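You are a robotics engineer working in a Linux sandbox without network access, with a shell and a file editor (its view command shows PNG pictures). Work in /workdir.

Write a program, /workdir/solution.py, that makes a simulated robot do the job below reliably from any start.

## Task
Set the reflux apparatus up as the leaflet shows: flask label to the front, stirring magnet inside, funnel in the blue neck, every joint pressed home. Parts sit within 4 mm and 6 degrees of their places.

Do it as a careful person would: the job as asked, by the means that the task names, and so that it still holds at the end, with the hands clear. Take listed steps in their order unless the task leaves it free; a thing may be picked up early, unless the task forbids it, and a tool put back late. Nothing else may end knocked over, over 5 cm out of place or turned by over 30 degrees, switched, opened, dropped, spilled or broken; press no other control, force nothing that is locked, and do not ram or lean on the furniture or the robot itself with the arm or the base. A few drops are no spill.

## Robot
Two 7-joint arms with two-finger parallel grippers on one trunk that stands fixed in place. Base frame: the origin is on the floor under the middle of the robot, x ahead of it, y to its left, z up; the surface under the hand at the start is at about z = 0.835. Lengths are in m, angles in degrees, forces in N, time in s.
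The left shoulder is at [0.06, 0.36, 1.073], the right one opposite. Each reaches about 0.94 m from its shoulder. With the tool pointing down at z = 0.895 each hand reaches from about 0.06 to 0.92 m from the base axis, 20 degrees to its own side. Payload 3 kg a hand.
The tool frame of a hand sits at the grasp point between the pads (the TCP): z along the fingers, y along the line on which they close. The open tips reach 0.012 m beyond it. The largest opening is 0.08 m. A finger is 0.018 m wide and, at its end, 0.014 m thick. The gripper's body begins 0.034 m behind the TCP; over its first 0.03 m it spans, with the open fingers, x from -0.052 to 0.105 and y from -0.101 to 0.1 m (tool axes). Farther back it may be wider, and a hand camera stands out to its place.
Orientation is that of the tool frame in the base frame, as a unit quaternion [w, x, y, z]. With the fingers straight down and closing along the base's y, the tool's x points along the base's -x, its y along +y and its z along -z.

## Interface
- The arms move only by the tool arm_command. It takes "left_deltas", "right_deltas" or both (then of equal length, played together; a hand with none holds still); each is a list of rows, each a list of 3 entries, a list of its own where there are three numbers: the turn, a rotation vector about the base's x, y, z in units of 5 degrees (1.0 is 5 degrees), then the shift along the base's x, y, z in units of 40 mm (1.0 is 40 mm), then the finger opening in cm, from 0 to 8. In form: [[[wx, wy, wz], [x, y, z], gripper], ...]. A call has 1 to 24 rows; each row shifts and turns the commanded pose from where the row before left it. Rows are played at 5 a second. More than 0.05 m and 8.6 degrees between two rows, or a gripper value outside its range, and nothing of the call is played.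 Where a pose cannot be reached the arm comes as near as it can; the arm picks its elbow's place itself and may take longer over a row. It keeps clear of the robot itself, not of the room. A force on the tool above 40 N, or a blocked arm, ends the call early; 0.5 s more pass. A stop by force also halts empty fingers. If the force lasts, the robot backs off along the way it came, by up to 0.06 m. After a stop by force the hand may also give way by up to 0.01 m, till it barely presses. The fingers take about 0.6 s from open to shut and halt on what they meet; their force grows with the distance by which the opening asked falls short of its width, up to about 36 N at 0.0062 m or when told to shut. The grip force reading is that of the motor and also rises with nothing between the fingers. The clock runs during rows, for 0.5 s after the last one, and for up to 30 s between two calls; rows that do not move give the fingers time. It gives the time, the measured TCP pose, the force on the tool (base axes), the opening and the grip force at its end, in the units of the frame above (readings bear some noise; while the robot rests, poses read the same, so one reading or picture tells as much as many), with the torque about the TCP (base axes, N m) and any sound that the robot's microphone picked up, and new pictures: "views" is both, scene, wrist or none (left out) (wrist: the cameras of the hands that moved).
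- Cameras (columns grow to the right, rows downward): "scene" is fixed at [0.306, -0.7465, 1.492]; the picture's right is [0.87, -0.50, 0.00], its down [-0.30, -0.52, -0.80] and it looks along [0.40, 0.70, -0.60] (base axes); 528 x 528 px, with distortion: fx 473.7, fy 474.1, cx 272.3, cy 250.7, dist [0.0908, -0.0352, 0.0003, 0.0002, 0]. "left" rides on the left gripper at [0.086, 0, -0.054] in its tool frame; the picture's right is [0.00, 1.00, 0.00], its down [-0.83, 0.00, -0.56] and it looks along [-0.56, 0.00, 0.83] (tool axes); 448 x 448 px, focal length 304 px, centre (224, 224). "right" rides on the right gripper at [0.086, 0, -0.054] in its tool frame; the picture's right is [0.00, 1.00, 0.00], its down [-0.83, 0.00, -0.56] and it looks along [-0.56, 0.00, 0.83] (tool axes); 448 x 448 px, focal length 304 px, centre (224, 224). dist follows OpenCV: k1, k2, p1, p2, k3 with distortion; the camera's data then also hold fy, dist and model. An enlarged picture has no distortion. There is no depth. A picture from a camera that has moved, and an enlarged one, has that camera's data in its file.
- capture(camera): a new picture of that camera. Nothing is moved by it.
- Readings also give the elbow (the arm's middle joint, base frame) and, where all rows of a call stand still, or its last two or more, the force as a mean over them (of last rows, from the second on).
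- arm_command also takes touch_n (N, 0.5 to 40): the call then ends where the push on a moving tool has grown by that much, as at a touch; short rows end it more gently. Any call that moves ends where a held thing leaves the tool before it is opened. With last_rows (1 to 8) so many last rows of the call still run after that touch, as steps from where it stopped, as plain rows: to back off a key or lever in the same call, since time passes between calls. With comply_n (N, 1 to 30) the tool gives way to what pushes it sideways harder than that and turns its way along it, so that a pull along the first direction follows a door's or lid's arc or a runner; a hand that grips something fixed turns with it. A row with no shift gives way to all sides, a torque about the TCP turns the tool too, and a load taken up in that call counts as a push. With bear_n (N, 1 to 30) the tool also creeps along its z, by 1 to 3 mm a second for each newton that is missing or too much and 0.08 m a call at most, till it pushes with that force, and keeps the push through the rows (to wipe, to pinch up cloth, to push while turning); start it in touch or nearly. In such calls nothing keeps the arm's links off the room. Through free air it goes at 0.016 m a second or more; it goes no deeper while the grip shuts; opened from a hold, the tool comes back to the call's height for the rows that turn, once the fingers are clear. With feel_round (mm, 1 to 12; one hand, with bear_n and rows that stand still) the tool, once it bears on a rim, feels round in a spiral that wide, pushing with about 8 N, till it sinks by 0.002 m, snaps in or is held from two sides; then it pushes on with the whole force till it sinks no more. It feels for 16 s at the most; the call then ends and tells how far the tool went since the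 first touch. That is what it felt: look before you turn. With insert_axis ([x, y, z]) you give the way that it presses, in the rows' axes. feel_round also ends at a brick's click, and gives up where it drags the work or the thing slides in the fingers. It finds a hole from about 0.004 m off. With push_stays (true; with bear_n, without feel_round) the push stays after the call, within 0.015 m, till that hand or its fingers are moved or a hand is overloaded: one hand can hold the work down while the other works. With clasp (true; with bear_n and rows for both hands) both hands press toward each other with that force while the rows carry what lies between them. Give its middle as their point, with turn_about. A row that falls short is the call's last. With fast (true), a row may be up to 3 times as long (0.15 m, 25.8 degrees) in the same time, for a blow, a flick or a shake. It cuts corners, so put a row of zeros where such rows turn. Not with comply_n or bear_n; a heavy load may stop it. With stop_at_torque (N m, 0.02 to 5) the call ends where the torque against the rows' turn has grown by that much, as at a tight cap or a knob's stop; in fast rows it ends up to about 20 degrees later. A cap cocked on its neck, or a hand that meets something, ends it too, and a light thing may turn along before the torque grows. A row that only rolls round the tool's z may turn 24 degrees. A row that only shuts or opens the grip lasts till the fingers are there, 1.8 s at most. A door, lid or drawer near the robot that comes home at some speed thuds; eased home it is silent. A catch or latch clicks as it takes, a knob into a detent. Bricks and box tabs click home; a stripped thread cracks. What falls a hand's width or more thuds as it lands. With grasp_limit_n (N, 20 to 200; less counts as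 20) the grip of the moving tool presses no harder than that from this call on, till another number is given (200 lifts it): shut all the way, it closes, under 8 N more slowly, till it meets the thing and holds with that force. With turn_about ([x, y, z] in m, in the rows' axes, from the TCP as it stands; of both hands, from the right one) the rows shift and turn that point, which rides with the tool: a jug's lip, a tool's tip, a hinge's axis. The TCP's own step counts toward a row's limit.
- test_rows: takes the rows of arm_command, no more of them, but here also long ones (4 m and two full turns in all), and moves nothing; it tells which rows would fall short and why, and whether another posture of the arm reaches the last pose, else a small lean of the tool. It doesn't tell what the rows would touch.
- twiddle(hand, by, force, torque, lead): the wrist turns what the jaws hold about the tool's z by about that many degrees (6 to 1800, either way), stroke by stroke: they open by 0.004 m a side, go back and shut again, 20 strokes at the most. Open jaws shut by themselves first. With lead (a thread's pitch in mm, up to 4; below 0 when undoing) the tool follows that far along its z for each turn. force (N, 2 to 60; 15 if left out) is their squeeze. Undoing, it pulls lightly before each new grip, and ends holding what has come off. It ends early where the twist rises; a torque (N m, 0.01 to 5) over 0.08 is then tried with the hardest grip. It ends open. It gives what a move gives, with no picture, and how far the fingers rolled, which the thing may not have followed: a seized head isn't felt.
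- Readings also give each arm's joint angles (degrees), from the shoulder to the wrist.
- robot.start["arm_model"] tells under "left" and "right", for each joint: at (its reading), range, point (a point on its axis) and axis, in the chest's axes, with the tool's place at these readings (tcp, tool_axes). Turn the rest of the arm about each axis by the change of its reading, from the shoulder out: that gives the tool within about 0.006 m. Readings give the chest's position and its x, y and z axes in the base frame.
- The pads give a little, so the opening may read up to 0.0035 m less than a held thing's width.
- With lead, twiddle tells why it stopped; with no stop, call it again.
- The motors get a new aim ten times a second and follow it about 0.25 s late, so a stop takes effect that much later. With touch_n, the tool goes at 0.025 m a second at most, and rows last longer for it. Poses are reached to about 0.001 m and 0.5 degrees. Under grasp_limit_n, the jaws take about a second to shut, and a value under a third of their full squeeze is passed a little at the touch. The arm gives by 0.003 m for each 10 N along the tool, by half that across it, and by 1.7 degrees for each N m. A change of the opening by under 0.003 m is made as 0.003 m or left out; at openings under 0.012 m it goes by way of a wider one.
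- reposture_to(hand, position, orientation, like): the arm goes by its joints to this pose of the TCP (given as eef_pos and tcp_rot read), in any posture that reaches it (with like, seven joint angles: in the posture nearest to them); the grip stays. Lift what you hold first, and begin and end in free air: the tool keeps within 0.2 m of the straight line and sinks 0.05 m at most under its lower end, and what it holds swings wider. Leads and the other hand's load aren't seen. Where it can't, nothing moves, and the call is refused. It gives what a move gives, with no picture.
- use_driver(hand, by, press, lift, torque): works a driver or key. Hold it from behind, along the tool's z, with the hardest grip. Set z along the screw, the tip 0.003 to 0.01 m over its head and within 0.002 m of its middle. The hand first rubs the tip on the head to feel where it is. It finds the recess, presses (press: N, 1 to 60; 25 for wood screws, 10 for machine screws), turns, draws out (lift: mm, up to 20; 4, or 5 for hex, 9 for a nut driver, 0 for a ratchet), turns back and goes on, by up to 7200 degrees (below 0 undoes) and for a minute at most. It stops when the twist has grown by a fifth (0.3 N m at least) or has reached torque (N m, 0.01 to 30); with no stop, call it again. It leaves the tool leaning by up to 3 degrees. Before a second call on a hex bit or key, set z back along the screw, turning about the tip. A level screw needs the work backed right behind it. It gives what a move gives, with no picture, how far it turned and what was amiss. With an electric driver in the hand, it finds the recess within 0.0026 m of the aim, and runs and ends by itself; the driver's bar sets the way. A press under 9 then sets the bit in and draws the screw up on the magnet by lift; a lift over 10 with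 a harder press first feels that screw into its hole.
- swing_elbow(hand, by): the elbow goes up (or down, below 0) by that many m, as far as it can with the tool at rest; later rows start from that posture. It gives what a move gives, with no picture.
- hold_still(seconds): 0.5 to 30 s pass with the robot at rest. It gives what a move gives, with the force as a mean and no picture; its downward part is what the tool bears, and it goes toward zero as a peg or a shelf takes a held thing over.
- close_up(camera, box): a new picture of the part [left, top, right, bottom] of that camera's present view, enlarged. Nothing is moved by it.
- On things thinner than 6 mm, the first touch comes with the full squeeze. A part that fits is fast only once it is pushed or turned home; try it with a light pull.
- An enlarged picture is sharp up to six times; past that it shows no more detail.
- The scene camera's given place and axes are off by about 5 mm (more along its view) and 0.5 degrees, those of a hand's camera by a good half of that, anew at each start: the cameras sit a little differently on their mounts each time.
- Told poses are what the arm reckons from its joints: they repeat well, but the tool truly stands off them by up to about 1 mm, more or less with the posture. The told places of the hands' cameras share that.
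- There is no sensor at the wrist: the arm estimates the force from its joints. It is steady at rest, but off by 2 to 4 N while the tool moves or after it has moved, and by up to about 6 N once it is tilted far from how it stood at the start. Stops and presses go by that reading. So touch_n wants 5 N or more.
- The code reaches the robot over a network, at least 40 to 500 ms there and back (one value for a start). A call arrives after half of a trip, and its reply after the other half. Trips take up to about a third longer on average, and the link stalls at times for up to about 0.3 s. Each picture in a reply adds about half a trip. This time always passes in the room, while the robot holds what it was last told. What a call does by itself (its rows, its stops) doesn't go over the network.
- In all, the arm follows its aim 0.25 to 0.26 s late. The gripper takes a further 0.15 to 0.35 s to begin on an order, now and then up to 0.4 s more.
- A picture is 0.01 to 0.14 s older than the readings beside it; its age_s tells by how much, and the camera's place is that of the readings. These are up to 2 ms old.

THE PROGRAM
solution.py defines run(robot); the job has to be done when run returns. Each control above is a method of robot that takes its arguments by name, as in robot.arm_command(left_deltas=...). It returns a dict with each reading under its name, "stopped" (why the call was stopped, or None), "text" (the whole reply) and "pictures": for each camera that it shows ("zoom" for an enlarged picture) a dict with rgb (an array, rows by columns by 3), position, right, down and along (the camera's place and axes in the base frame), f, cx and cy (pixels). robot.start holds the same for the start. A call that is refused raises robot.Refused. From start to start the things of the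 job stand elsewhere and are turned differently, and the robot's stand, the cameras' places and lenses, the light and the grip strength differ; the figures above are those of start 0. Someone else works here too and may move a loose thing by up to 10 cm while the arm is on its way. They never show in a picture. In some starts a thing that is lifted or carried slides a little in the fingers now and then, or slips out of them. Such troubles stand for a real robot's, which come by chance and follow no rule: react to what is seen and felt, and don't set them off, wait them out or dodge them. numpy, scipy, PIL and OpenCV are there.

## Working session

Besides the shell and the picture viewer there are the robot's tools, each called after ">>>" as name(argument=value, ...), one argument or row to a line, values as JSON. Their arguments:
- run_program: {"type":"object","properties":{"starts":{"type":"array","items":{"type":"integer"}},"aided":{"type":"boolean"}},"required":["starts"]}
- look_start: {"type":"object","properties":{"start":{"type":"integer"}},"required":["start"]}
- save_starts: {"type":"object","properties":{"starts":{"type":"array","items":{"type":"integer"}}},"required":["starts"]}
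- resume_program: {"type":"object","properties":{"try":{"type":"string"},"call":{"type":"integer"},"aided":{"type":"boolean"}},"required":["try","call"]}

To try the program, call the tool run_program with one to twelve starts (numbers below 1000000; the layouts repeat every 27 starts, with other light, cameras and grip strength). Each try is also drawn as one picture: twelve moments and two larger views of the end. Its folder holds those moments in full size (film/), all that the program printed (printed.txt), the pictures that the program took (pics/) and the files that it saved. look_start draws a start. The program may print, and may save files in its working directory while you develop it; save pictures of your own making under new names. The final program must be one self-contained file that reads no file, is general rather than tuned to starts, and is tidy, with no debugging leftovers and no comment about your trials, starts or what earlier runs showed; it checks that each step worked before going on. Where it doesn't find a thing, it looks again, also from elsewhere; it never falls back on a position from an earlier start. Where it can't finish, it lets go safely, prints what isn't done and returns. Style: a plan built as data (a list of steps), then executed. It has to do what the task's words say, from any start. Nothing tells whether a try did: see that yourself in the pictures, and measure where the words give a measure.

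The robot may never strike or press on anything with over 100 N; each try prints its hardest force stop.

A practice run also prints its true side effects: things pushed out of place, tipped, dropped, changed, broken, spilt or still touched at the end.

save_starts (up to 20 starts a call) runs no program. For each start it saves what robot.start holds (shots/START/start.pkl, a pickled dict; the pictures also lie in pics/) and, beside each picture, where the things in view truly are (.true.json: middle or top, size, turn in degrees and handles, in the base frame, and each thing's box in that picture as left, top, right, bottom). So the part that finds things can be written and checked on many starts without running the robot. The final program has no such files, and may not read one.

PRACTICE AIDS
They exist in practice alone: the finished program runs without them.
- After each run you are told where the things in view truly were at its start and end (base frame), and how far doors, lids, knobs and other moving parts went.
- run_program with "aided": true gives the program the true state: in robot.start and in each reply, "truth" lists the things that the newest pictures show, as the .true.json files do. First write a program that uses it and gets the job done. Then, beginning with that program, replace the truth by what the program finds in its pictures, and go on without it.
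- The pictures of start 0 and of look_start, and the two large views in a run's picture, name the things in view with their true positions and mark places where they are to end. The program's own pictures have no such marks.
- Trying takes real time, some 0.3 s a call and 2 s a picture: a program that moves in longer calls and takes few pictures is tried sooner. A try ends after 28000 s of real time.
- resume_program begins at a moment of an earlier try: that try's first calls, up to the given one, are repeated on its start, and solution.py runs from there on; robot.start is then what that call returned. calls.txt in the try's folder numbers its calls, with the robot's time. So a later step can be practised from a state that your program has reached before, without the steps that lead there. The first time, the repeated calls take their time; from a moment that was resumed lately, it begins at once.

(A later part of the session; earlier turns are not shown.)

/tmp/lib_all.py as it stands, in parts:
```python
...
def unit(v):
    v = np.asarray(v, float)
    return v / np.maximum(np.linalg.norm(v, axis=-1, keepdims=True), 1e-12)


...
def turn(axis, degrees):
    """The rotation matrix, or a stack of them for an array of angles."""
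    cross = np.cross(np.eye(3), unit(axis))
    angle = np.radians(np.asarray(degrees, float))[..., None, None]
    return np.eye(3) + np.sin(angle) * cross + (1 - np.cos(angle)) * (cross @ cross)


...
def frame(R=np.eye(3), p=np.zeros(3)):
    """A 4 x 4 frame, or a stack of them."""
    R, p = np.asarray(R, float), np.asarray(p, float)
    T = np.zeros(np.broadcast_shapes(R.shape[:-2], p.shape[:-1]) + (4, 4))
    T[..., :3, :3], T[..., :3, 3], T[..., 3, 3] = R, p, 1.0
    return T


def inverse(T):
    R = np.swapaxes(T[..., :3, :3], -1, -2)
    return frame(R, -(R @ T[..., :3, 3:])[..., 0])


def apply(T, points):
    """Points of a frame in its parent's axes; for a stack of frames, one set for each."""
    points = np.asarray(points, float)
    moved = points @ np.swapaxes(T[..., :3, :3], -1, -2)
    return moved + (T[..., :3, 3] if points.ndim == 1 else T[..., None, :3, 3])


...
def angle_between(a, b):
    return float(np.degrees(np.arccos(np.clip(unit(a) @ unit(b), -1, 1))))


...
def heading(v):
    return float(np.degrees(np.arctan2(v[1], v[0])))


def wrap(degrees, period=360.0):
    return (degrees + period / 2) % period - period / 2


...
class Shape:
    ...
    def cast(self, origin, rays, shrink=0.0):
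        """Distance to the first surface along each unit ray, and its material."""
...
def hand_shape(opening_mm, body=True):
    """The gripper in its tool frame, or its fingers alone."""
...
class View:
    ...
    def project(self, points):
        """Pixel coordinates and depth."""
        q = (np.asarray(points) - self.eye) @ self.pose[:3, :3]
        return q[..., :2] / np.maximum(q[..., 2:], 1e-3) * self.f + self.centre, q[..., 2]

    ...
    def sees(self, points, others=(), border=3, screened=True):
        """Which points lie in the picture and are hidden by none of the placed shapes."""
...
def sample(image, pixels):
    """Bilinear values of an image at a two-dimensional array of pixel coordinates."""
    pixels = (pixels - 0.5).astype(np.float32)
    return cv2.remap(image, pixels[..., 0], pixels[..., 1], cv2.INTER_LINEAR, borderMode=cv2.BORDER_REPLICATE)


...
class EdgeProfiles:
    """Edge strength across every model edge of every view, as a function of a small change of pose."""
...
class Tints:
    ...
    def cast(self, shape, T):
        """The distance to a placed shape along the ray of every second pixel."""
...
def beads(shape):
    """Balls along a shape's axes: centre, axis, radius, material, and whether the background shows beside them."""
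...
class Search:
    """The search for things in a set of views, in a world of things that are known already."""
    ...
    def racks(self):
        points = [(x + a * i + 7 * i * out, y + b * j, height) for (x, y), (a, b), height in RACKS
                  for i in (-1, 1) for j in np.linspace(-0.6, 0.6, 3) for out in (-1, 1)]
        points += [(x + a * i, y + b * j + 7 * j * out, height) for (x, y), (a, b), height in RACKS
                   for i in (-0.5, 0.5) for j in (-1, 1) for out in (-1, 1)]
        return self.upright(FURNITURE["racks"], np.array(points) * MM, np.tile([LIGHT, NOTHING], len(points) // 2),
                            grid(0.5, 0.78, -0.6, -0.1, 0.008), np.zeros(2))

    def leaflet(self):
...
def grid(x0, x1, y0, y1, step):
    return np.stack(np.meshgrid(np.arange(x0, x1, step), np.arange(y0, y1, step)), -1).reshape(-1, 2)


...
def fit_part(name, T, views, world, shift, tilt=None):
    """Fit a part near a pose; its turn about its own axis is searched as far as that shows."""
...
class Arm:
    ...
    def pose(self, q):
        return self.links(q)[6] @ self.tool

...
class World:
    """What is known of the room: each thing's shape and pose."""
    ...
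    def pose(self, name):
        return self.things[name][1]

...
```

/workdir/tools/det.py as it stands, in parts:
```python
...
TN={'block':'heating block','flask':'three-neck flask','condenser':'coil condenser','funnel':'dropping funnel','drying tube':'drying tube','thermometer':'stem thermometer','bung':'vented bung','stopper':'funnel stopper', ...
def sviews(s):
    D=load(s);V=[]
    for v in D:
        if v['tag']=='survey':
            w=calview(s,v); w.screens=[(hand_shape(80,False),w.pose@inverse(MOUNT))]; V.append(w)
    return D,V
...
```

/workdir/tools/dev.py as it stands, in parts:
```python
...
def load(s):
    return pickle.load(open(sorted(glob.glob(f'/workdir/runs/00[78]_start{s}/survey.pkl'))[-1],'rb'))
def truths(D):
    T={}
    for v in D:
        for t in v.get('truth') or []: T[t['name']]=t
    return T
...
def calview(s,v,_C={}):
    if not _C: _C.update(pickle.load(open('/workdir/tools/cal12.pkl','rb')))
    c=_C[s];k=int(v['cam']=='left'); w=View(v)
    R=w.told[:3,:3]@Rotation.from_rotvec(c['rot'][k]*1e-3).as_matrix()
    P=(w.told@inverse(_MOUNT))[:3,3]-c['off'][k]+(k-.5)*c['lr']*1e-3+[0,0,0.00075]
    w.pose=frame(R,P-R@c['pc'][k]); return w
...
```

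View /tmp/m.png

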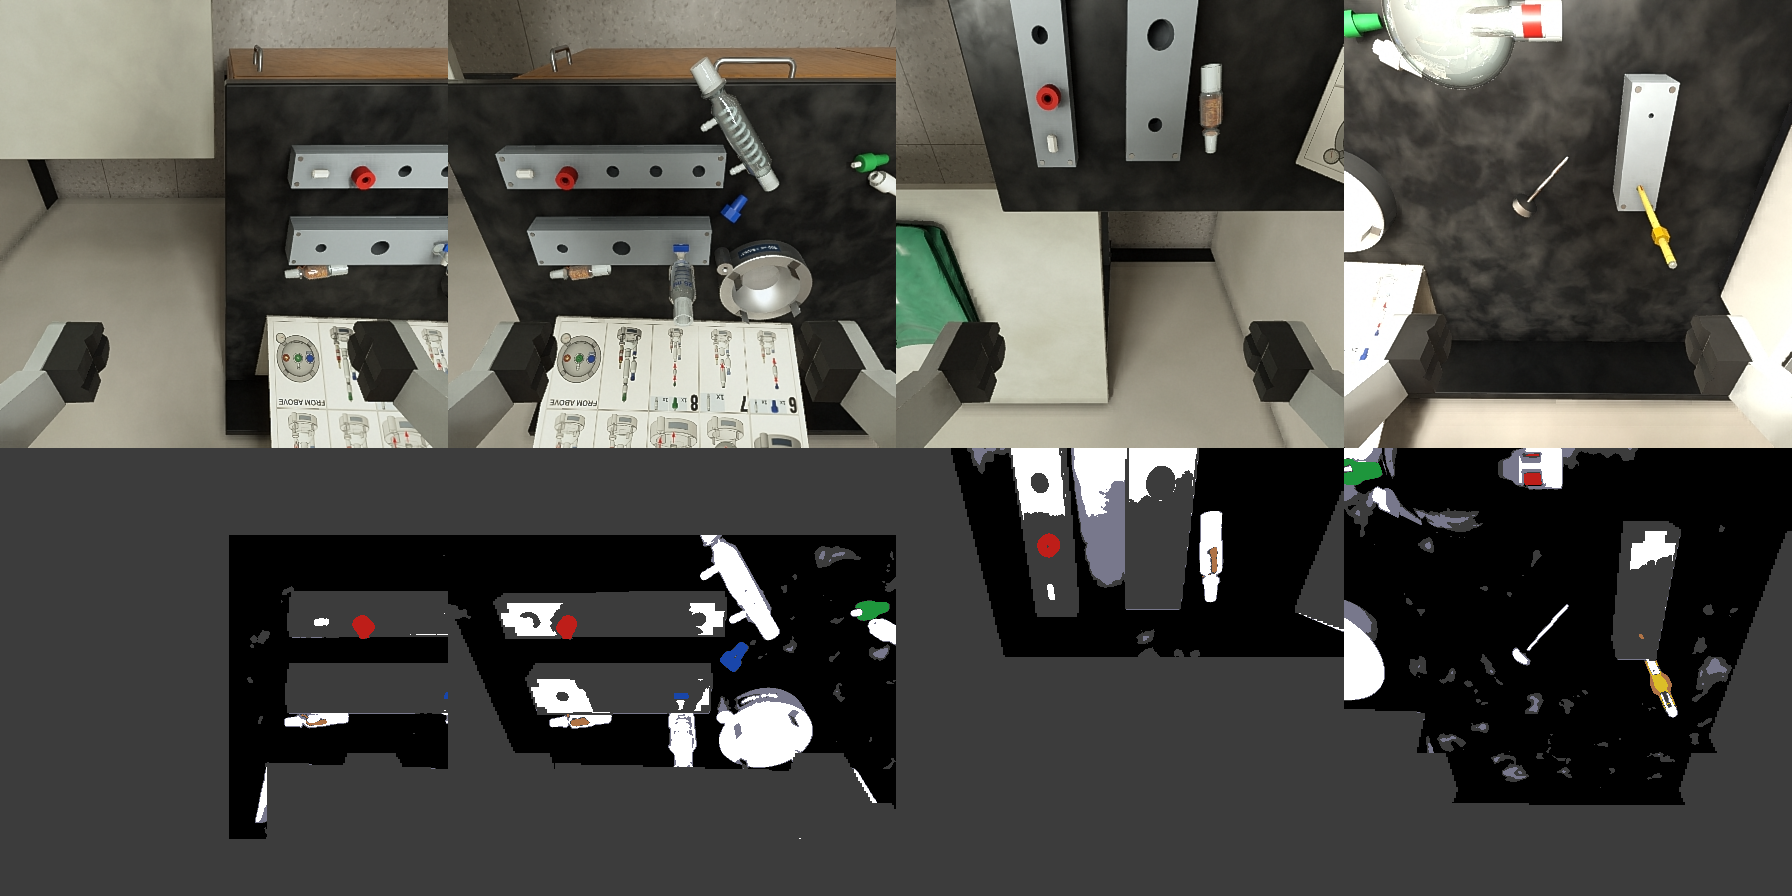

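```bash
cd /workdir && cat > /tmp/t.py <<'E'
__name__='x'
exec(open('/workdir/tools/det.py').read())
D=load(0);T=truths(D)
for n,t in T.items(): print(t)
print([ (v['tag'],v['cam']) for v in D])
E
python3 /tmp/t.py; sed -n 1,60p tools/cal.py; cat tools/base.py tools/exp.py
```

```text
{'name': 'heating block', 'centre': [0.813, -0.082, 0.864], 'size': [0.131, 0.135, 0.058], 'yaw': -76.0, 'tilt': 0, 'foot_top_z': [0.835, 0.893]}
{'name': 'stirring magnet', 'centre': [0.625, -0.39, 0.868], 'size': [0.019, 0.01, 0.01], 'yaw': -90.0, 'tilt': 0, 'foot_top_z': [0.863, 0.873]}
{'name': 'dial thermometer', 'centre': [0.787, 0.189, 0.852], 'size': [0.032, 0.032, 0.094], 'yaw': 51.0, 'tilt': 92, 'foot_top_z': [0.835, 0.87]}
{'name': 'three-neck flask', 'centre': [0.619, 0.145, 0.884], 'size': [0.1, 0.1, 0.135], 'yaw': 91.0, 'tilt': 92, 'foot_top_z': [0.832, 0.937]}
{'name': 'thermometer adaptor', 'centre': [0.652, 0.049, 0.845], 'size': [0.019, 0.019, 0.047], 'yaw': 61.0, 'tilt': 90, 'foot_top_z': [0.835, 0.854]}
{'name': 'rubber sleeve', 'centre': [0.628, -0.342, 0.872], 'size': [0.019, 0.019, 0.018], 'yaw': -89.0, 'tilt': 0, 'foot_top_z': [0.863, 0.881]}
{'name': 'stem thermometer', 'centre': [0.776, 0.301, 0.925], 'size': [0.012, 0.014, 0.173], 'yaw': -90.0, 'tilt': 1, 'foot_top_z': [0.839, 1.012]}
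{'name': 'dropping funnel', 'centre': [0.733, -0.21, 0.917], 'size': [0.03, 0.035, 0.139], 'yaw': -90.0, 'tilt': 0, 'foot_top_z': [0.848, 0.987]}
{'name': 'funnel stopper', 'centre': [0.685, -0.137, 0.845], 'size': [0.024, 0.024, 0.035], 'yaw': 171.0, 'tilt': 73, 'foot_top_z': [0.827, 0.864]}
{'name': 'coil condenser', 'centre': [0.588, -0.153, 0.848], 'size': [0.03, 0.048, 0.167], 'yaw': -55.0, 'tilt': 90, 'foot_top_z': [0.83, 0.867]}
{'name': 'drying tube', 'centre': [0.797, -0.362, 0.847], 'size': [0.024, 0.024, 0.091], 'yaw': -81.0, 'tilt': 90, 'foot_top_z': [0.835, 0.859]}
{'name': 'vented bung', 'centre': [0.622, 0.016, 0.845], 'size': [0.021, 0.021, 0.043], 'yaw': 96.0, 'tilt': 77, 'foot_top_z': [0.83, 0.86]}
{'name': 'leaflet', 'centre': [1.021, -0.221, 0.968], 'size': [0.42, 0.193, 0.265], 'yaw': -93.0, 'tilt': 0, 'foot_top_z': [0.835, 1.1]}
{'name': 'bench balance tare key', 'centre': [0.703, 0.521, 0.939], 'handles': [[0.702, 0.521, 0.94]], 'moves': 'slides', 'axis': [0.88, 0.0, -0.47], 'now': -0.0, 'shut_open': [0.0, 0.002]}
{'name': 'bench balance', 'centre': [0.83, 0.605, 0.918], 'size': [0.29, 0.3, 0.166], 'yaw': -90.0, 'tilt': 0, 'foot_top_z': [0.835, 1.001]}
[('start', 'scene'), ('survey', 'right'), ('stirring magnet', 'right'), ('rubber sleeve', 'right'), ('drying tube', 'right'), ('survey', 'right'), ('heating block', 'right'), ('dropping funnel', 'right'), ('funnel stopper', 'right'), ('coil condenser', 'right'), ('survey', 'right'), ('heating block', 'right'), ('rubber sleeve', 'right'), ('dropping funnel', 'right'), ('funnel stopper', 'right'), ('coil condenser', 'right'), ('drying tube', 'right'), ('survey', 'right'), ('stirring magnet', 'right'), ('survey', 'right'), ('survey', 'right'), ('stirring magnet', 'right'), ('rubber sleeve', 'right'), ('drying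 tube', 'right'), ('survey', 'right'), ('heating block', 'right'), ('dropping funnel', 'right'), ('funnel stopper', 'right'), ('coil condenser', 'right'), ('survey', 'right'), ('thermometer adaptor', 'right'), ('vented bung', 'right'), ('finger', 'right'), ('finger', 'right'), ('finger', 'right'), ('finger', 'right'), ('survey', 'left'), ('dial thermometer', 'left'), ('three-neck flask', 'left'), ('survey', 'left'), ('thermometer adaptor', 'left'), ('vented bung', 'left'), ('survey', 'left'), ('dial thermometer', 'left'), ('three-neck flask', 'left'), ('thermometer adaptor', 'left'), ('vented bung', 'left'), ('survey', 'left'), ('stem thermometer', 'left'), ('survey', 'left'), ('dial thermometer', 'left'), ('three-neck flask', 'left'), ('stem thermometer', 'left'), ('survey', 'left'), ('finger', 'left'), ('finger', 'left'), ('finger', 'left'), ('finger', 'left'), ('clear', 'scene')]
import pickle,sys,numpy as np,cv2,itertools,time
from scipy.optimize import least_squares
from scipy.spatial.transform import Rotation as Rot
np.set_printoptions(precision=3,suppress=True,linewidth=200)
def axes(v): return np.stack([v['right'],v['down'],v['along']],1)
def ortho(R):
    u,_,w=np.linalg.svd(R);return u@w
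sift=cv2.SIFT_create(2500,contrastThreshold=0.01,enable_precise_upscale=True)
def feats(v):
    g=cv2.cvtColor(v['rgb'],cv2.COLOR_RGB2GRAY)
    g=(np.sqrt(g/255.)*255).astype(np.uint8)
    m=np.full(g.shape,255,np.uint8); m[290:,:130]=0; m[290:,318:]=0
    k,d=sift.detectAndCompute(g,m)
    return np.array([p.pt for p in k])+0.5,d,np.array([p.size for p in k])
def rays(v,uv): return np.c_[(uv-[v['cx'],v['cy']])/v['f'],np.ones(len(uv))]
def calib(V,perview=0):
    F=[feats(v) for v in V]; M=[]
    Rs=np.array([ortho(axes(v)) for v in V]); Cs=np.array([v['position'] for v in V])
    for i,j in itertools.combinations(range(len(V)),2):
        ms=cv2.BFMatcher().knnMatch(F[i][1],F[j][1],k=2)
        g=np.array([(a.queryIdx,a.trainIdx) for a,b in ms if a.distance<0.8*b.distance])
        if len(g)==0: continue
        a=rays(V[i],F[i][0][g[:,0]]);b=rays(V[j],F[j][0][g[:,1]])
        A=a@Rs[i].T;B=b@Rs[j].T;n=np.cross(A,B);t=Cs[j]-Cs[i];nn=np.linalg.norm(n,axis=1)
        gap=n@t/nn; s=np.einsum('ij,ij->i',np.cross(t,B),n)/nn**2;u=np.einsum('ij,ij->i',np.cross(t,A),n)/nn**2
        ok=(abs(gap)<0.012)&(s>0.15)&(u>0.15)&(s<0.8)&(u<0.8)&(F[i][2][g[:,0]]<12)
        for k in np.where(ok)[0]: M.append((i,j,a[k],b[k],s[k],u[k]))
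    I=np.array([m[0] for m in M]);J=np.array([m[1] for m in M]);a=np.array([m[2] for m in M]);b=np.array([m[3] for m in M]);s=np.array([np.hypot(m[4],m[5]) for m in M])
    H=np.array([v['cam']=='left' for v in V]).astype(int)
    def res(x):
        c=x[:12].reshape(2,6)
        R=Rs@Rot.from_rotvec(c[H,3:]*1e-3).as_matrix(); C=Cs+np.einsum('nij,nj->ni',Rs,c[H,:3]*1e-3)
        if perview: C=C+x[12:].reshape(-1,3)*1e-3
        A=np.einsum('nij,nj->ni',R[I],a);B=np.einsum('nij,nj->ni',R[J],b);n=np.cross(A,B)
        gap=np.einsum('ij,ij->i',n,C[J]-C[I])/np.linalg.norm(n,axis=1)
        return gap/s*304
    def f(x,sc):
        r=res(x)/sc; r=np.sign(r)*np.sqrt(np.log1p(r*r))*sc/0.4
        return np.r_[r,x[:12]/np.tile([3,3,3,5,5,5],2),x[12:]/max(perview,1e-9)]
    x=np.zeros(12+(3*len(V) if perview else 0))
    for sc in(3,1,0.5): o=least_squares(f,x,args=(sc,)); x=o.x
    r=res(x); sd=np.sqrt(np.diag(np.linalg.inv(o.jac.T@o.jac)))
    print(len(M),'med',np.median(abs(r)),'inl',(abs(r)<0.7).sum(),'cross',((H[I]!=H[J])&(abs(r)<0.7)).sum());print(x[:12].reshape(2,6),'\n sd',sd[:12])
    if perview: print(x[12:].reshape(-1,3).T)
    return x
if __name__=='__main__':
  for s in (0,8,16):
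    D=pickle.load(open(f'runs/005_start{s}/survey.pkl','rb')); V=[v for v in D if v['tag']=='survey']
    calib(V); calib(V,0.5)
    for v in (V[0],V[1],V[-1]):
        p,R=v['pose']; print(R.T@(v['position']-p)*1000, np.degrees(Rot.from_matrix(np.array([[0,1,0],[-.8267,0,-.5626],[-.5626,0,.8267]])@R.T@axes(v)).as_rotvec()))
import numpy as np
from scipy.spatial.transform import Rotation as Rot
def Rq(q): return Rot.from_quat([q[1],q[2],q[3],q[0]]).as_matrix()
def rv(v): return Rot.from_rotvec(np.radians(v)).as_matrix()
DOWN=np.diag([-1.,1,-1])
class Bot:
    def __init__(s,robot):
        s.r=robot; s.st=robot.start; s.g={'left':8.,'right':8.}
    def pose(s,h): return np.array(s.st[h+'_eef_pos']),Rq(s.st[h+'_tcp_rot'])
    def rows(s,h,p,R,g=None,step=0.04,ang=8,frm=None):
        p0,R0=frm or s.pose(h)
        if R is None: R=R0
        w=np.degrees(Rot.from_matrix(R@R0.T).as_rotvec()); d=np.array(p)-p0
        n=int(max(1,np.ceil(np.linalg.norm(d)/step),np.ceil(np.linalg.norm(w)/ang)))
        if g is not None: s.g[h]=g
        return [[list(map(float,w/n/5)),list(map(float,d/n/0.04)),float(s.g[h])] for _ in range(n)]
    def play(s,h,rows,**k):
        for i in range(0,len(rows),24):
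            s.st=s.r.arm_command(**{h+'_deltas':rows[i:i+24]},**k)
            if s.st['stopped']: print('STOP',s.st['stopped']); break
        return s.st
    def go(s,h,p,R=None,g=None,step=0.04,ang=8,**k):
        return s.play(h,s.rows(h,p,R,g,step,ang),**k)
CAMP=np.array([0.086,0,-0.054]); 
def proj(pic,P):
    d=np.asarray(P,float)-pic['position']; z=d@pic['along']
    return np.stack([pic['cx']+pic['f']*(d@pic['right'])/z,pic['cy']+pic['f']*(d@pic['down'])/z],-1)
def viewpose(target,dist,az,el):
    # camera looks at target heading az, el below horizontal
    R=rv([0,0,az])@rv([0,el-56,0])@DOWN
    al=R@np.array([-0.5626,0,0.8267])
    c=np.array(target)-dist*al
    return c-R@CAMP,R
def zoom(b,cam,P,size):
    pic=b.pic[cam]
    u=proj(pic,P); d=(np.array(P)-pic['position'])@pic['along']; s=max(37,size/2*pic['f']/d)
    n=pic['rgb'].shape[0]
    u=np.clip(u,s,n-s)
    return b.r.close_up(camera=cam,box=[int(u[0]-s),int(u[1]-s),int(u[0]+s),int(u[1]+s)])
def rep(b,h,tag=''):
    s=b.st; print(tag,np.round(np.array(s[h+'_eef_pos'])*1000,1),'F',s[h+'_ft_force'],'M',s[h+'_moment'],'w',s[h+'_grip_width'],s[h+'_finger_force'],s['stopped'] or '',[l for l in s['text'].split('\n') if 'sound' in l.lower() or 'heard' in l.lower()] or '')
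def still(b,h,n=3,g=None,**k):
    if g is not None: b.g[h]=g
    b.st=b.r.arm_command(**{h+'_deltas':[[[0,0,0],[0,0,0],b.g[h]]]*n},**k); return b.st
def truth(b,name=None):
    r=b.r.capture(camera='scene')
    T={t['name']:t for t in r['truth']}
    if name: print(T.get(name))
    return T
def look(b,h,P,size=0.2):
    b.pic={h:b.r.capture(camera=h)['pictures'][h]}; zoom(b,h,P,size)
```

```bash
cd /workdir && cat > tools/gt.py <<'E'
__name__='x'
exec(open('/workdir/tools/det.py').read())
def gt(s):
    D,V=sviews(s);T=truths(D);out={};txt=str(s)
    for n,part in PARTS.items():
        t=T[TN[n]];sh=part.shape
        Z=[calview(s,v) for v in D if v['tag']==TN[n]]
        for w in Z: w.screens=[(hand_shape(80,False),w.pose@inverse(MOUNT))]
        c=np.array(t['centre']);cands=[]
        if n=='block': cands=[frame(turn(EZ,t['yaw']-90),[c[0],c[1],TABLE])@frame(p=[-.002,0,0])]
        else:
            tilt=90 if n=='magnet' and t['tilt']<30 else t['tilt']
            if tilt<3: Rs=[turn(EZ,t['yaw']-90)]
            else:
                Rs=[turn(EZ,t['yaw']+k)@turn(EY,tilt)@turn(EZ,r) for k in ((0,180) if tilt>45 and n not in('stopper','magnet','sleeve') else np.arange(0,360,30)) for r in (np.arange(0,360,90) if part.period==360 else [0])]
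            cands=[frame(R,c-R@sh.middle) for R in Rs]
        F=[fit_part(n,C,Z,World(),1.5*MM,5) for C in cands]
        k=int(np.argmax([f.quality for f in F]));f=F[k]
        if n=='flask' and t['tilt']>45:
            F=[fit_part(n,f.pose@frame(turn(EZ,r)),Z,World(),1.5*MM,8) for r in range(0,360,20)];f=max(F,key=lambda f:f.quality)
        out[n]=f.pose
        txt+=' %s q%.2f e%.1f t%.0f/%.0f h%.0f;'%(n[:5],f.quality,np.linalg.norm(apply(f.pose,sh.middle)-c)*1e3,angle_between(f.pose[:3,2],EZ),t['tilt'],wrap(heading(f.pose[:3,2])-t['yaw']) if t['tilt']>5 else 0)
    print(txt,flush=True);pickle.dump(out,open(f'/workdir/tools/gt{s}.pkl','wb'))
for s in sys.argv[1:]: gt(int(s))
E
export OMP_NUM_THREADS=1; (time python3 -W ignore tools/gt.py 0 1 2 3 4 5 > /tmp/a.txt 2>&1) & python3 -W ignore tools/gt.py 6 7 8 9 10 11 > /tmp/b.txt 2>&1; wait; cat /tmp/a.txt /tmp/b.txt
```

```text
0 block q0.71 e1.5 t0/0 h0; flask q0.75 e1.2 t92/92 h-0; conde q0.15 e3.5 t93/90 h178; funne q0.58 e1.3 t0/0 h0; dryin q0.58 e0.4 t90/90 h180; therm q0.66 e1.1 t1/1 h0; bung q0.72 e0.8 t78/77 h180; stopp q0.84 e0.7 t73/73 h150; sleev q0.62 e0.4 t3/0 h0; adapt q0.90 e0.2 t90/90 h-180; dial q0.06 e1.6 t96/92 h-1; magne q0.69 e0.3 t90/0 h0;
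1 block q0.71 e2.6 t0/0 h0; flask q0.75 e0.8 t93/92 h0; conde q0.11 e1.7 t81/90 h-175; funne q0.72 e1.9 t0/0 h0; dryin q0.10 e1.5 t83/90 h175; therm q0.61 e1.9 t1/1 h0; bung q0.85 e1.6 t77/77 h180; stopp q0.67 e1.4 t90/91 h86; sleev q0.63 e1.2 t1/0 h0; adapt q0.94 e1.3 t90/90 h180; dial q0.02 e0.5 t93/92 h-0; magne q0.70 e1.5 t90/0 h0;
2 block q0.71 e2.0 t1/0 h0; flask q0.76 e1.5 t92/92 h-1; conde q0.69 e0.9 t0/0 h0; funne q0.51 e1.5 t1/0 h0; dryin q0.64 e1.2 t90/90 h-179; therm q0.65 e1.7 t1/1 h0; bung q0.56 e1.4 t78/77 h-179; stopp q0.72 e0.5 t72/73 h-151; sleev q0.52 e0.8 t4/0 h0; adapt q0.64 e2.0 t92/90 h-180; dial q0.12 e1.6 t95/92 h-174; magne q0.54 e0.6 t91/0 h0;
3 block q0.72 e1.6 t1/0 h0; flask q0.57 e0.8 t91/92 h-0; conde q0.13 e2.5 t82/90 h178; funne q0.11 e3.8 t97/90 h8; dryin q0.64 e1.1 t91/90 h180; therm q0.56 e3.7 t1/1 h0; bung q0.10 e1.3 t81/77 h172; stopp q0.54 e1.6 t74/74 h-60; sleev q0.60 e1.4 t1/0 h0; adapt q0.93 e1.4 t90/90 h-180; dial q0.02 e1.2 t97/92 h180; magne q0.65 e1.5 t90/0 h0;
4 block q0.71 e1.7 t0/0 h0; flask q0.70 e1.1 t92/92 h-1; conde q0.09 e3.7 t93/90 h-6; funne q0.60 e1.8 t0/0 h0; dryin q0.62 e0.8 t90/90 h180; therm q0.64 e0.9 t1/1 h0; bung q0.77 e0.6 t77/77 h-180; stopp q0.82 e1.4 t73/73 h-151; sleev q0.58 e1.6 t2/0 h0; adapt q0.71 e1.2 t90/90 h-180; dial q0.07 e1.7 t93/92 h-176; magne q0.72 e0.9 t90/0 h0;
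5 block q0.72 e1.2 t1/0 h0; flask q0.80 e0.7 t92/92 h0; conde q0.76 e1.3 t0/0 h0; funne q0.16 e2.2 t110/108 h172; dryin q0.06 e2.1 t88/90 h-179; therm q0.67 e0.8 t1/1 h0; bung q0.82 e0.4 t77/77 h-180; stopp q0.77 e1.1 t73/73 h-101; sleev q0.61 e1.0 t1/0 h0; adapt q0.90 e0.4 t90/90 h-180; dial q0.02 e0.6 t90/92 h-178; magne q0.70 e0.9 t91/0 h0;
6 block q0.78 e1.2 t0/0 h0; flask q0.64 e0.7 t92/92 h-0; conde q0.14 e3.0 t100/90 h6; funne q0.72 e0.5 t0/0 h0; dryin q0.61 e1.3 t90/90 h-179; therm q0.55 e1.8 t1/1 h0; bung q0.74 e0.9 t77/77 h180; stopp q0.73 e0.7 t73/73 h151; sleev q0.62 e0.4 t1/0 h0; adapt q0.68 e0.8 t90/90 h180; dial q0.01 e1.0 t92/92 h180; magne q0.56 e0.7 t89/0 h0;
7 block q0.71 e1.9 t0/0 h0; flask q0.72 e2.1 t92/92 h-1; conde q0.17 e2.7 t97/90 h-1; funne q0.11 e0.7 t95/90 h-177; dryin q0.62 e1.4 t91/90 h-180; therm q0.64 e1.7 t1/1 h0; bung q0.73 e1.1 t77/77 h-180; stopp q0.52 e1.0 t73/73 h151; sleev q0.59 e1.7 t1/0 h0; adapt q0.90 e1.3 t89/90 h180; dial q0.02 e0.9 t88/92 h178; magne q0.67 e1.4 t91/0 h0;
8 block q0.78 e2.1 t1/0 h0; flask q0.76 e1.7 t0/0 h0; conde q0.15 e1.4 t93/90 h-5; funne q0.11 e1.1 t90/90 h-172; dryin q0.11 e2.4 t82/90 h-179; therm q0.66 e1.5 t1/1 h0; bung q0.60 e1.6 t77/77 h-180; stopp q0.84 e1.5 t73/73 h150; sleev q0.54 e1.5 t2/0 h0; adapt q0.57 e1.3 t90/90 h-180; dial q0.01 e0.7 t94/92 h-1; magne q0.58 e0.8 t90/0 h0;
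9 block q0.72 e2.8 t1/0 h0; flask q0.76 e1.5 t92/92 h-1; conde q0.10 e2.5 t94/90 h-3; funne q0.11 e2.4 t100/90 h5; dryin q0.57 e0.7 t91/90 h180; therm q0.60 e1.3 t1/1 h0; bung q0.80 e1.1 t77/77 h180; stopp q0.68 e0.5 t73/74 h165; sleev q0.59 e1.0 t0/0 h0; adapt q0.85 e1.2 t90/90 h-180; dial q0.01 e0.4 t92/92 h-179; magne q0.69 e0.9 t91/0 h0;
10 block q0.67 e1.3 t0/0 h0; flask q0.81 e1.2 t93/92 h-0; conde q0.12 e2.6 t97/90 h-2; funne q0.08 e1.8 t92/90 h9; dryin q0.59 e1.2 t90/90 h180; therm q0.65 e1.0 t1/1 h0; bung q0.74 e1.0 t77/77 h-180; stopp q0.72 e1.0 t72/73 h151; sleev q0.56 e0.8 t1/0 h0; adapt q0.75 e0.4 t90/90 h-179; dial q0.12 e2.6 t90/92 h-6; magne q0.66 e1.1 t90/0 h0;
11 block q0.71 e1.8 t0/0 h0; flask q0.69 e0.5 t0/0 h0; conde q0.06 e2.0 t92/90 h-5; funne q0.48 e1.7 t0/0 h0; dryin q0.57 e0.4 t90/90 h-180; therm q0.64 e0.8 t1/1 h0; bung q0.63 e1.9 t77/77 h180; stopp q0.63 e1.3 t91/91 h-86; sleev q0.51 e0.7 t1/0 h0; adapt q0.80 e0.5 t89/90 h-180; dial q0.02 e0.2 t93/92 h2; magne q0.55 e1.1 t90/0 h0;
real	0m43.045s
user	0m41.299s
sys	0m1.378s
```

```bash
cd /workdir && python3 - <<'E'
s=open('tools/gt.py').read()
s=s.replace("""        k=int(np.argmax([f.quality for f in F]));f=F[k]
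""","""        k=int(np.argmax([f.quality for f in F]));f=F[k]
        if f.quality<0.4:
            Rs=[turn(EZ,k)@turn(EY,tilt)@turn(EZ,r) for k in np.arange(0,360,4) for r in (np.arange(0,360,90) if part.period==360 else [0])]
            def q(C):
                e=EdgeProfiles(sh,C,Z[:2],C[:3,3],20*MM,4*MM,());return e.strength[:,e.BINS-2:e.BINS+3].max(1).mean()
            cands=sorted([frame(R,c-R@sh.middle) for R in Rs],key=lambda C:-q(C))[:10]
            f=max([fit_part(n,C,Z,World(),2*MM,4) for C in cands],key=lambda f:f.quality)
""")
open('tools/gt.py','w').write(s)
E
export OMP_NUM_THREADS=1; (time python3 -W ignore tools/gt.py 0 1 2 3 4 5 > /tmp/a.txt 2>&1) & python3 -W ignore tools/gt.py 6 7 8 9 10 11 > /tmp/b.txt 2>&1; wait; cat /tmp/a.txt /tmp/b.txt | tr ';' '\n' | grep -E "conde|funne|dial|dryin|bung" | paste - - - - -
```

```text
 conde q0.72 e1.8 t90/90 h90	 funne q0.58 e1.3 t0/0 h0	 dryin q0.58 e0.4 t90/90 h180	 bung q0.72 e0.8 t78/77 h180	 dial q0.74 e0.6 t92/92 h-90
 conde q0.82 e11.7 t90/90 h90	 funne q0.72 e1.9 t0/0 h0	 dryin q0.65 e1.7 t90/90 h-90	 bung q0.85 e1.6 t77/77 h180	 dial q0.70 e1.6 t91/92 h-89
 conde q0.69 e0.9 t0/0 h0	 funne q0.51 e1.5 t1/0 h0	 dryin q0.64 e1.2 t90/90 h-179	 bung q0.56 e1.4 t78/77 h-179	 dial q0.51 e3.0 t92/92 h-90
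 conde q0.76 e2.5 t90/90 h90	 funne q0.85 e1.8 t90/90 h-90	 dryin q0.64 e1.1 t91/90 h180	 bung q0.63 e1.1 t77/77 h145	 dial q0.42 e4.5 t93/92 h-90
 conde q0.85 e1.3 t90/90 h90	 funne q0.60 e1.8 t0/0 h0	 dryin q0.62 e0.8 t90/90 h180	 bung q0.77 e0.6 t77/77 h-180	 dial q0.73 e1.6 t92/92 h-90
 conde q0.76 e1.3 t0/0 h0	 funne q0.67 e0.7 t108/108 h134	 dryin q0.59 e0.9 t91/90 h90	 bung q0.82 e0.4 t77/77 h-180	 dial q0.76 e0.2 t93/92 h-90
 conde q0.80 e1.3 t90/90 h90	 funne q0.72 e0.5 t0/0 h0	 dryin q0.61 e1.3 t90/90 h-179	 bung q0.74 e0.9 t77/77 h180	 dial q0.70 e0.6 t93/92 h-90
 conde q0.79 e1.7 t90/90 h90	 funne q0.81 e1.5 t90/90 h90	 dryin q0.62 e1.4 t91/90 h-180	 bung q0.73 e1.1 t77/77 h-180	 dial q0.74 e1.6 t92/92 h-90
 conde q0.74 e2.5 t90/90 h91	 funne q0.76 e2.1 t90/90 h-90	 dryin q0.58 e0.9 t90/90 h90	 bung q0.60 e1.6 t77/77 h-180	 dial q0.79 e1.3 t92/92 h-90
 conde q0.85 e1.6 t90/90 h90	 funne q0.83 e1.6 t90/90 h-91	 dryin q0.57 e0.7 t91/90 h180	 bung q0.80 e1.1 t77/77 h180	 dial q0.66 e1.3 t92/92 h-90
 conde q0.74 e0.7 t90/90 h90	 funne q0.78 e0.7 t90/90 h-90	 dryin q0.59 e1.2 t90/90 h180	 bung q0.74 e1.0 t77/77 h-180	 dial q0.70 e2.3 t94/92 h-90
 conde q0.74 e2.3 t90/90 h90	 funne q0.48 e1.7 t0/0 h0	 dryin q0.57 e0.4 t90/90 h-180	 bung q0.63 e1.9 t77/77 h180	 dial q0.73 e0.6 t92/92 h-90
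real	1m20.118s
user	1m17.956s
sys	0m1.465s
```

```bash
cd /workdir && cat >> tools/det.py <<'E'
def gtworld(s,V=None):
    W=World();p=f'/tmp/room{s}.pkl'
    if not os.path.exists(p):
        V=V or sviews(s)[1];S=Search(V,W);r=S.racks().pose
        for n,sh in FURNITURE.items(): W.things[n]=(sh,r)
        pickle.dump((r,S.leaflet().pose),open(p,'wb'))
    r,l=pickle.load(open(p,'rb'))
    for n,sh in FURNITURE.items(): W.things[n]=(sh,r)
    W.things['leaflet']=(LEAFLET,l)
    return W,pickle.load(open(f'/workdir/tools/gt{s}.pkl','rb'))
E
cat > /tmp/t.py <<'E'
__name__='x'
exec(open('/workdir/tools/det.py').read())
import collections
import matplotlib; matplotlib.use('Agg'); import matplotlib.pyplot as plt
C=collections.defaultdict(list)
for s in range(12):
    D,V=sviews(s);W,G=gtworld(s,V);T=truths(D)
    print(s,(W.pose('racks')[:2,3]-T['stem thermometer']['centre'][:2]+[.151,.591])*1e3,(W.pose('leaflet')[:2,3]-T['leaflet']['centre'][:2])*1e3)
    for v in V:
        rgb = cv2.GaussianBlur(v.rgb.astype(np.float32), (0, 0), 0.6)
        grey = rgb.mean(2)
        plain = (np.ptp(rgb, axis=2) < 0.4 * grey) & (grey > 70) & (rgb.max(2) < 250)
        wb=np.median(rgb[plain] / grey[plain, None], 0)
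        rgb/=wb
        for n,P in G.items():
            if n=='block': continue
            b=beads(PARTS[n].shape);p=apply(P,b[:,:3])
            ok=v.sees(p,[(PARTS[m].shape,Q) for m,Q in G.items() if m!=n]+[W.things['racks']])
            if not ok.any(): continue
            hit=PARTS[n].shape.cast(apply(inverse(P),v.eye),unit(p-v.eye)@P[:3,:3])[1]
            ok&=hit==b[:,7]
            if not ok.any(): continue
            c=sample(rgb,v.project(p[ok])[0][None])[0]
            for m,x in zip(b[ok,7],c): C[int(m)].append(x)
fig,ax=plt.subplots(1,2,figsize=(16,8))
for m,col in {WHITE:'k',GLASS:'c',BLUE:'b',GREEN:'g',RED:'r',YELLOW:'y',ORANGE:'orange',STEEL:'m'}.items():
    x=np.array(C[m]);l=np.log(x+12);a=(l[:,0]-l[:,1]);b=l[:,1]-l[:,2]
    ax[0].plot(a,b,'.',color=col,ms=2);ax[1].plot(x.mean(1),np.hypot(a,b),'.',color=col,ms=2)
    print(m,len(x),np.percentile(x.mean(1),[2,10,50,90,98]))
ax[0].grid();ax[1].grid();plt.tight_layout();plt.savefig('/tmp/m.png',dpi=80)
E
OMP_NUM_THREADS=1 python3 -W ignore /tmp/t.py
```

```text
Traceback (most recent call last):
  File "/tmp/t.py", line 4, in <module>
    import matplotlib; matplotlib.use('Agg'); import matplotlib.pyplot as plt
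    ^^^^^^^^^^^^^^^^^
ModuleNotFoundError: No module named 'matplotlib'
```

```bash
cd /workdir && python3 - <<'E'
s=open('/tmp/t.py').read()
s=s.replace("import matplotlib; matplotlib.use('Agg'); import matplotlib.pyplot as plt\n","")
s=s[:s.index('fig,ax')]+'''
im=np.full((700,1400,3),255,np.uint8)
for g in np.arange(-2,2.6,.5):
    cv2.line(im,(int(300+g*140),0),(int(300+g*140),700),(220,220,220));cv2.line(im,(0,int(400-g*140)),(700,int(400-g*140)),(220,220,220))
for g in range(0,256,50): cv2.line(im,(int(720+g*2.6),0),(int(720+g*2.6),700),(220,220,220))
for m,col in {WHITE:(0,0,0),GLASS:(0,200,200),BLUE:(0,0,255),GREEN:(0,160,0),RED:(255,0,0),YELLOW:(200,200,0),ORANGE:(255,120,0),STEEL:(255,0,255)}.items():
    x=np.array(C[m]);l=np.log(x+12);a=(l[:,0]-l[:,1]);b=l[:,1]-l[:,2]
    for i in range(0,len(x),1+len(x)//1200):
        cv2.circle(im,(int(300+a[i]*140),int(400-b[i]*140)),1,col,-1);cv2.circle(im,(int(720+x[i].mean()*2.6),int(680-np.hypot(a[i],b[i])*300)),1,col,-1)
    print(m,len(x),np.percentile(x.mean(1),[2,10,50,90,98]))
Image.fromarray(im).save('/tmp/m.png')
'''
open('/tmp/t.py','w').write(s)
E
OMP_NUM_THREADS=1 python3 -W ignore /tmp/t.py
```

```text
0 [0.106 0.021] [-1.248 -0.154]
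1 [0.937 1.069] [-0.42   0.402]
2 [0.914 0.806] [-0.788 -1.452]
3 [-0.244 -1.393] [-3.016 -3.088]
4 [-0.579 -1.   ] [-1.336 -2.642]
5 [-0.118 -0.114] [-1.122 -1.365]
6 [0.095 0.469] [-2.433  1.461]
7 [0.707 0.414] [ 0.559 -2.243]
8 [-0.351 -0.957] [-3.831 -1.634]
9 [-0.079 -0.801] [-2.143 -0.333]
10 [0.55  0.214] [-1.373 -0.631]
11 [ 0.248 -0.24 ] [-2.21  -0.487]
1 2982 [106.882 151.368 206.97  246.17  255.163]
2 3879 [ 80.997 101.602 147.286 205.528 248.426]
3 572 [ 35.301  57.169  96.03  146.393 195.942]
4 315 [ 46.624  56.447  84.038 119.639 174.07 ]
5 322 [  4.803  19.126  75.417 138.814 211.34 ]
6 1018 [ 82.49  106.854 152.71  196.667 213.732]
7 233 [ 98.476 112.2   137.364 183.61  208.055]
8 934 [ 28.997  63.848 123.487 207.016 230.089]
```

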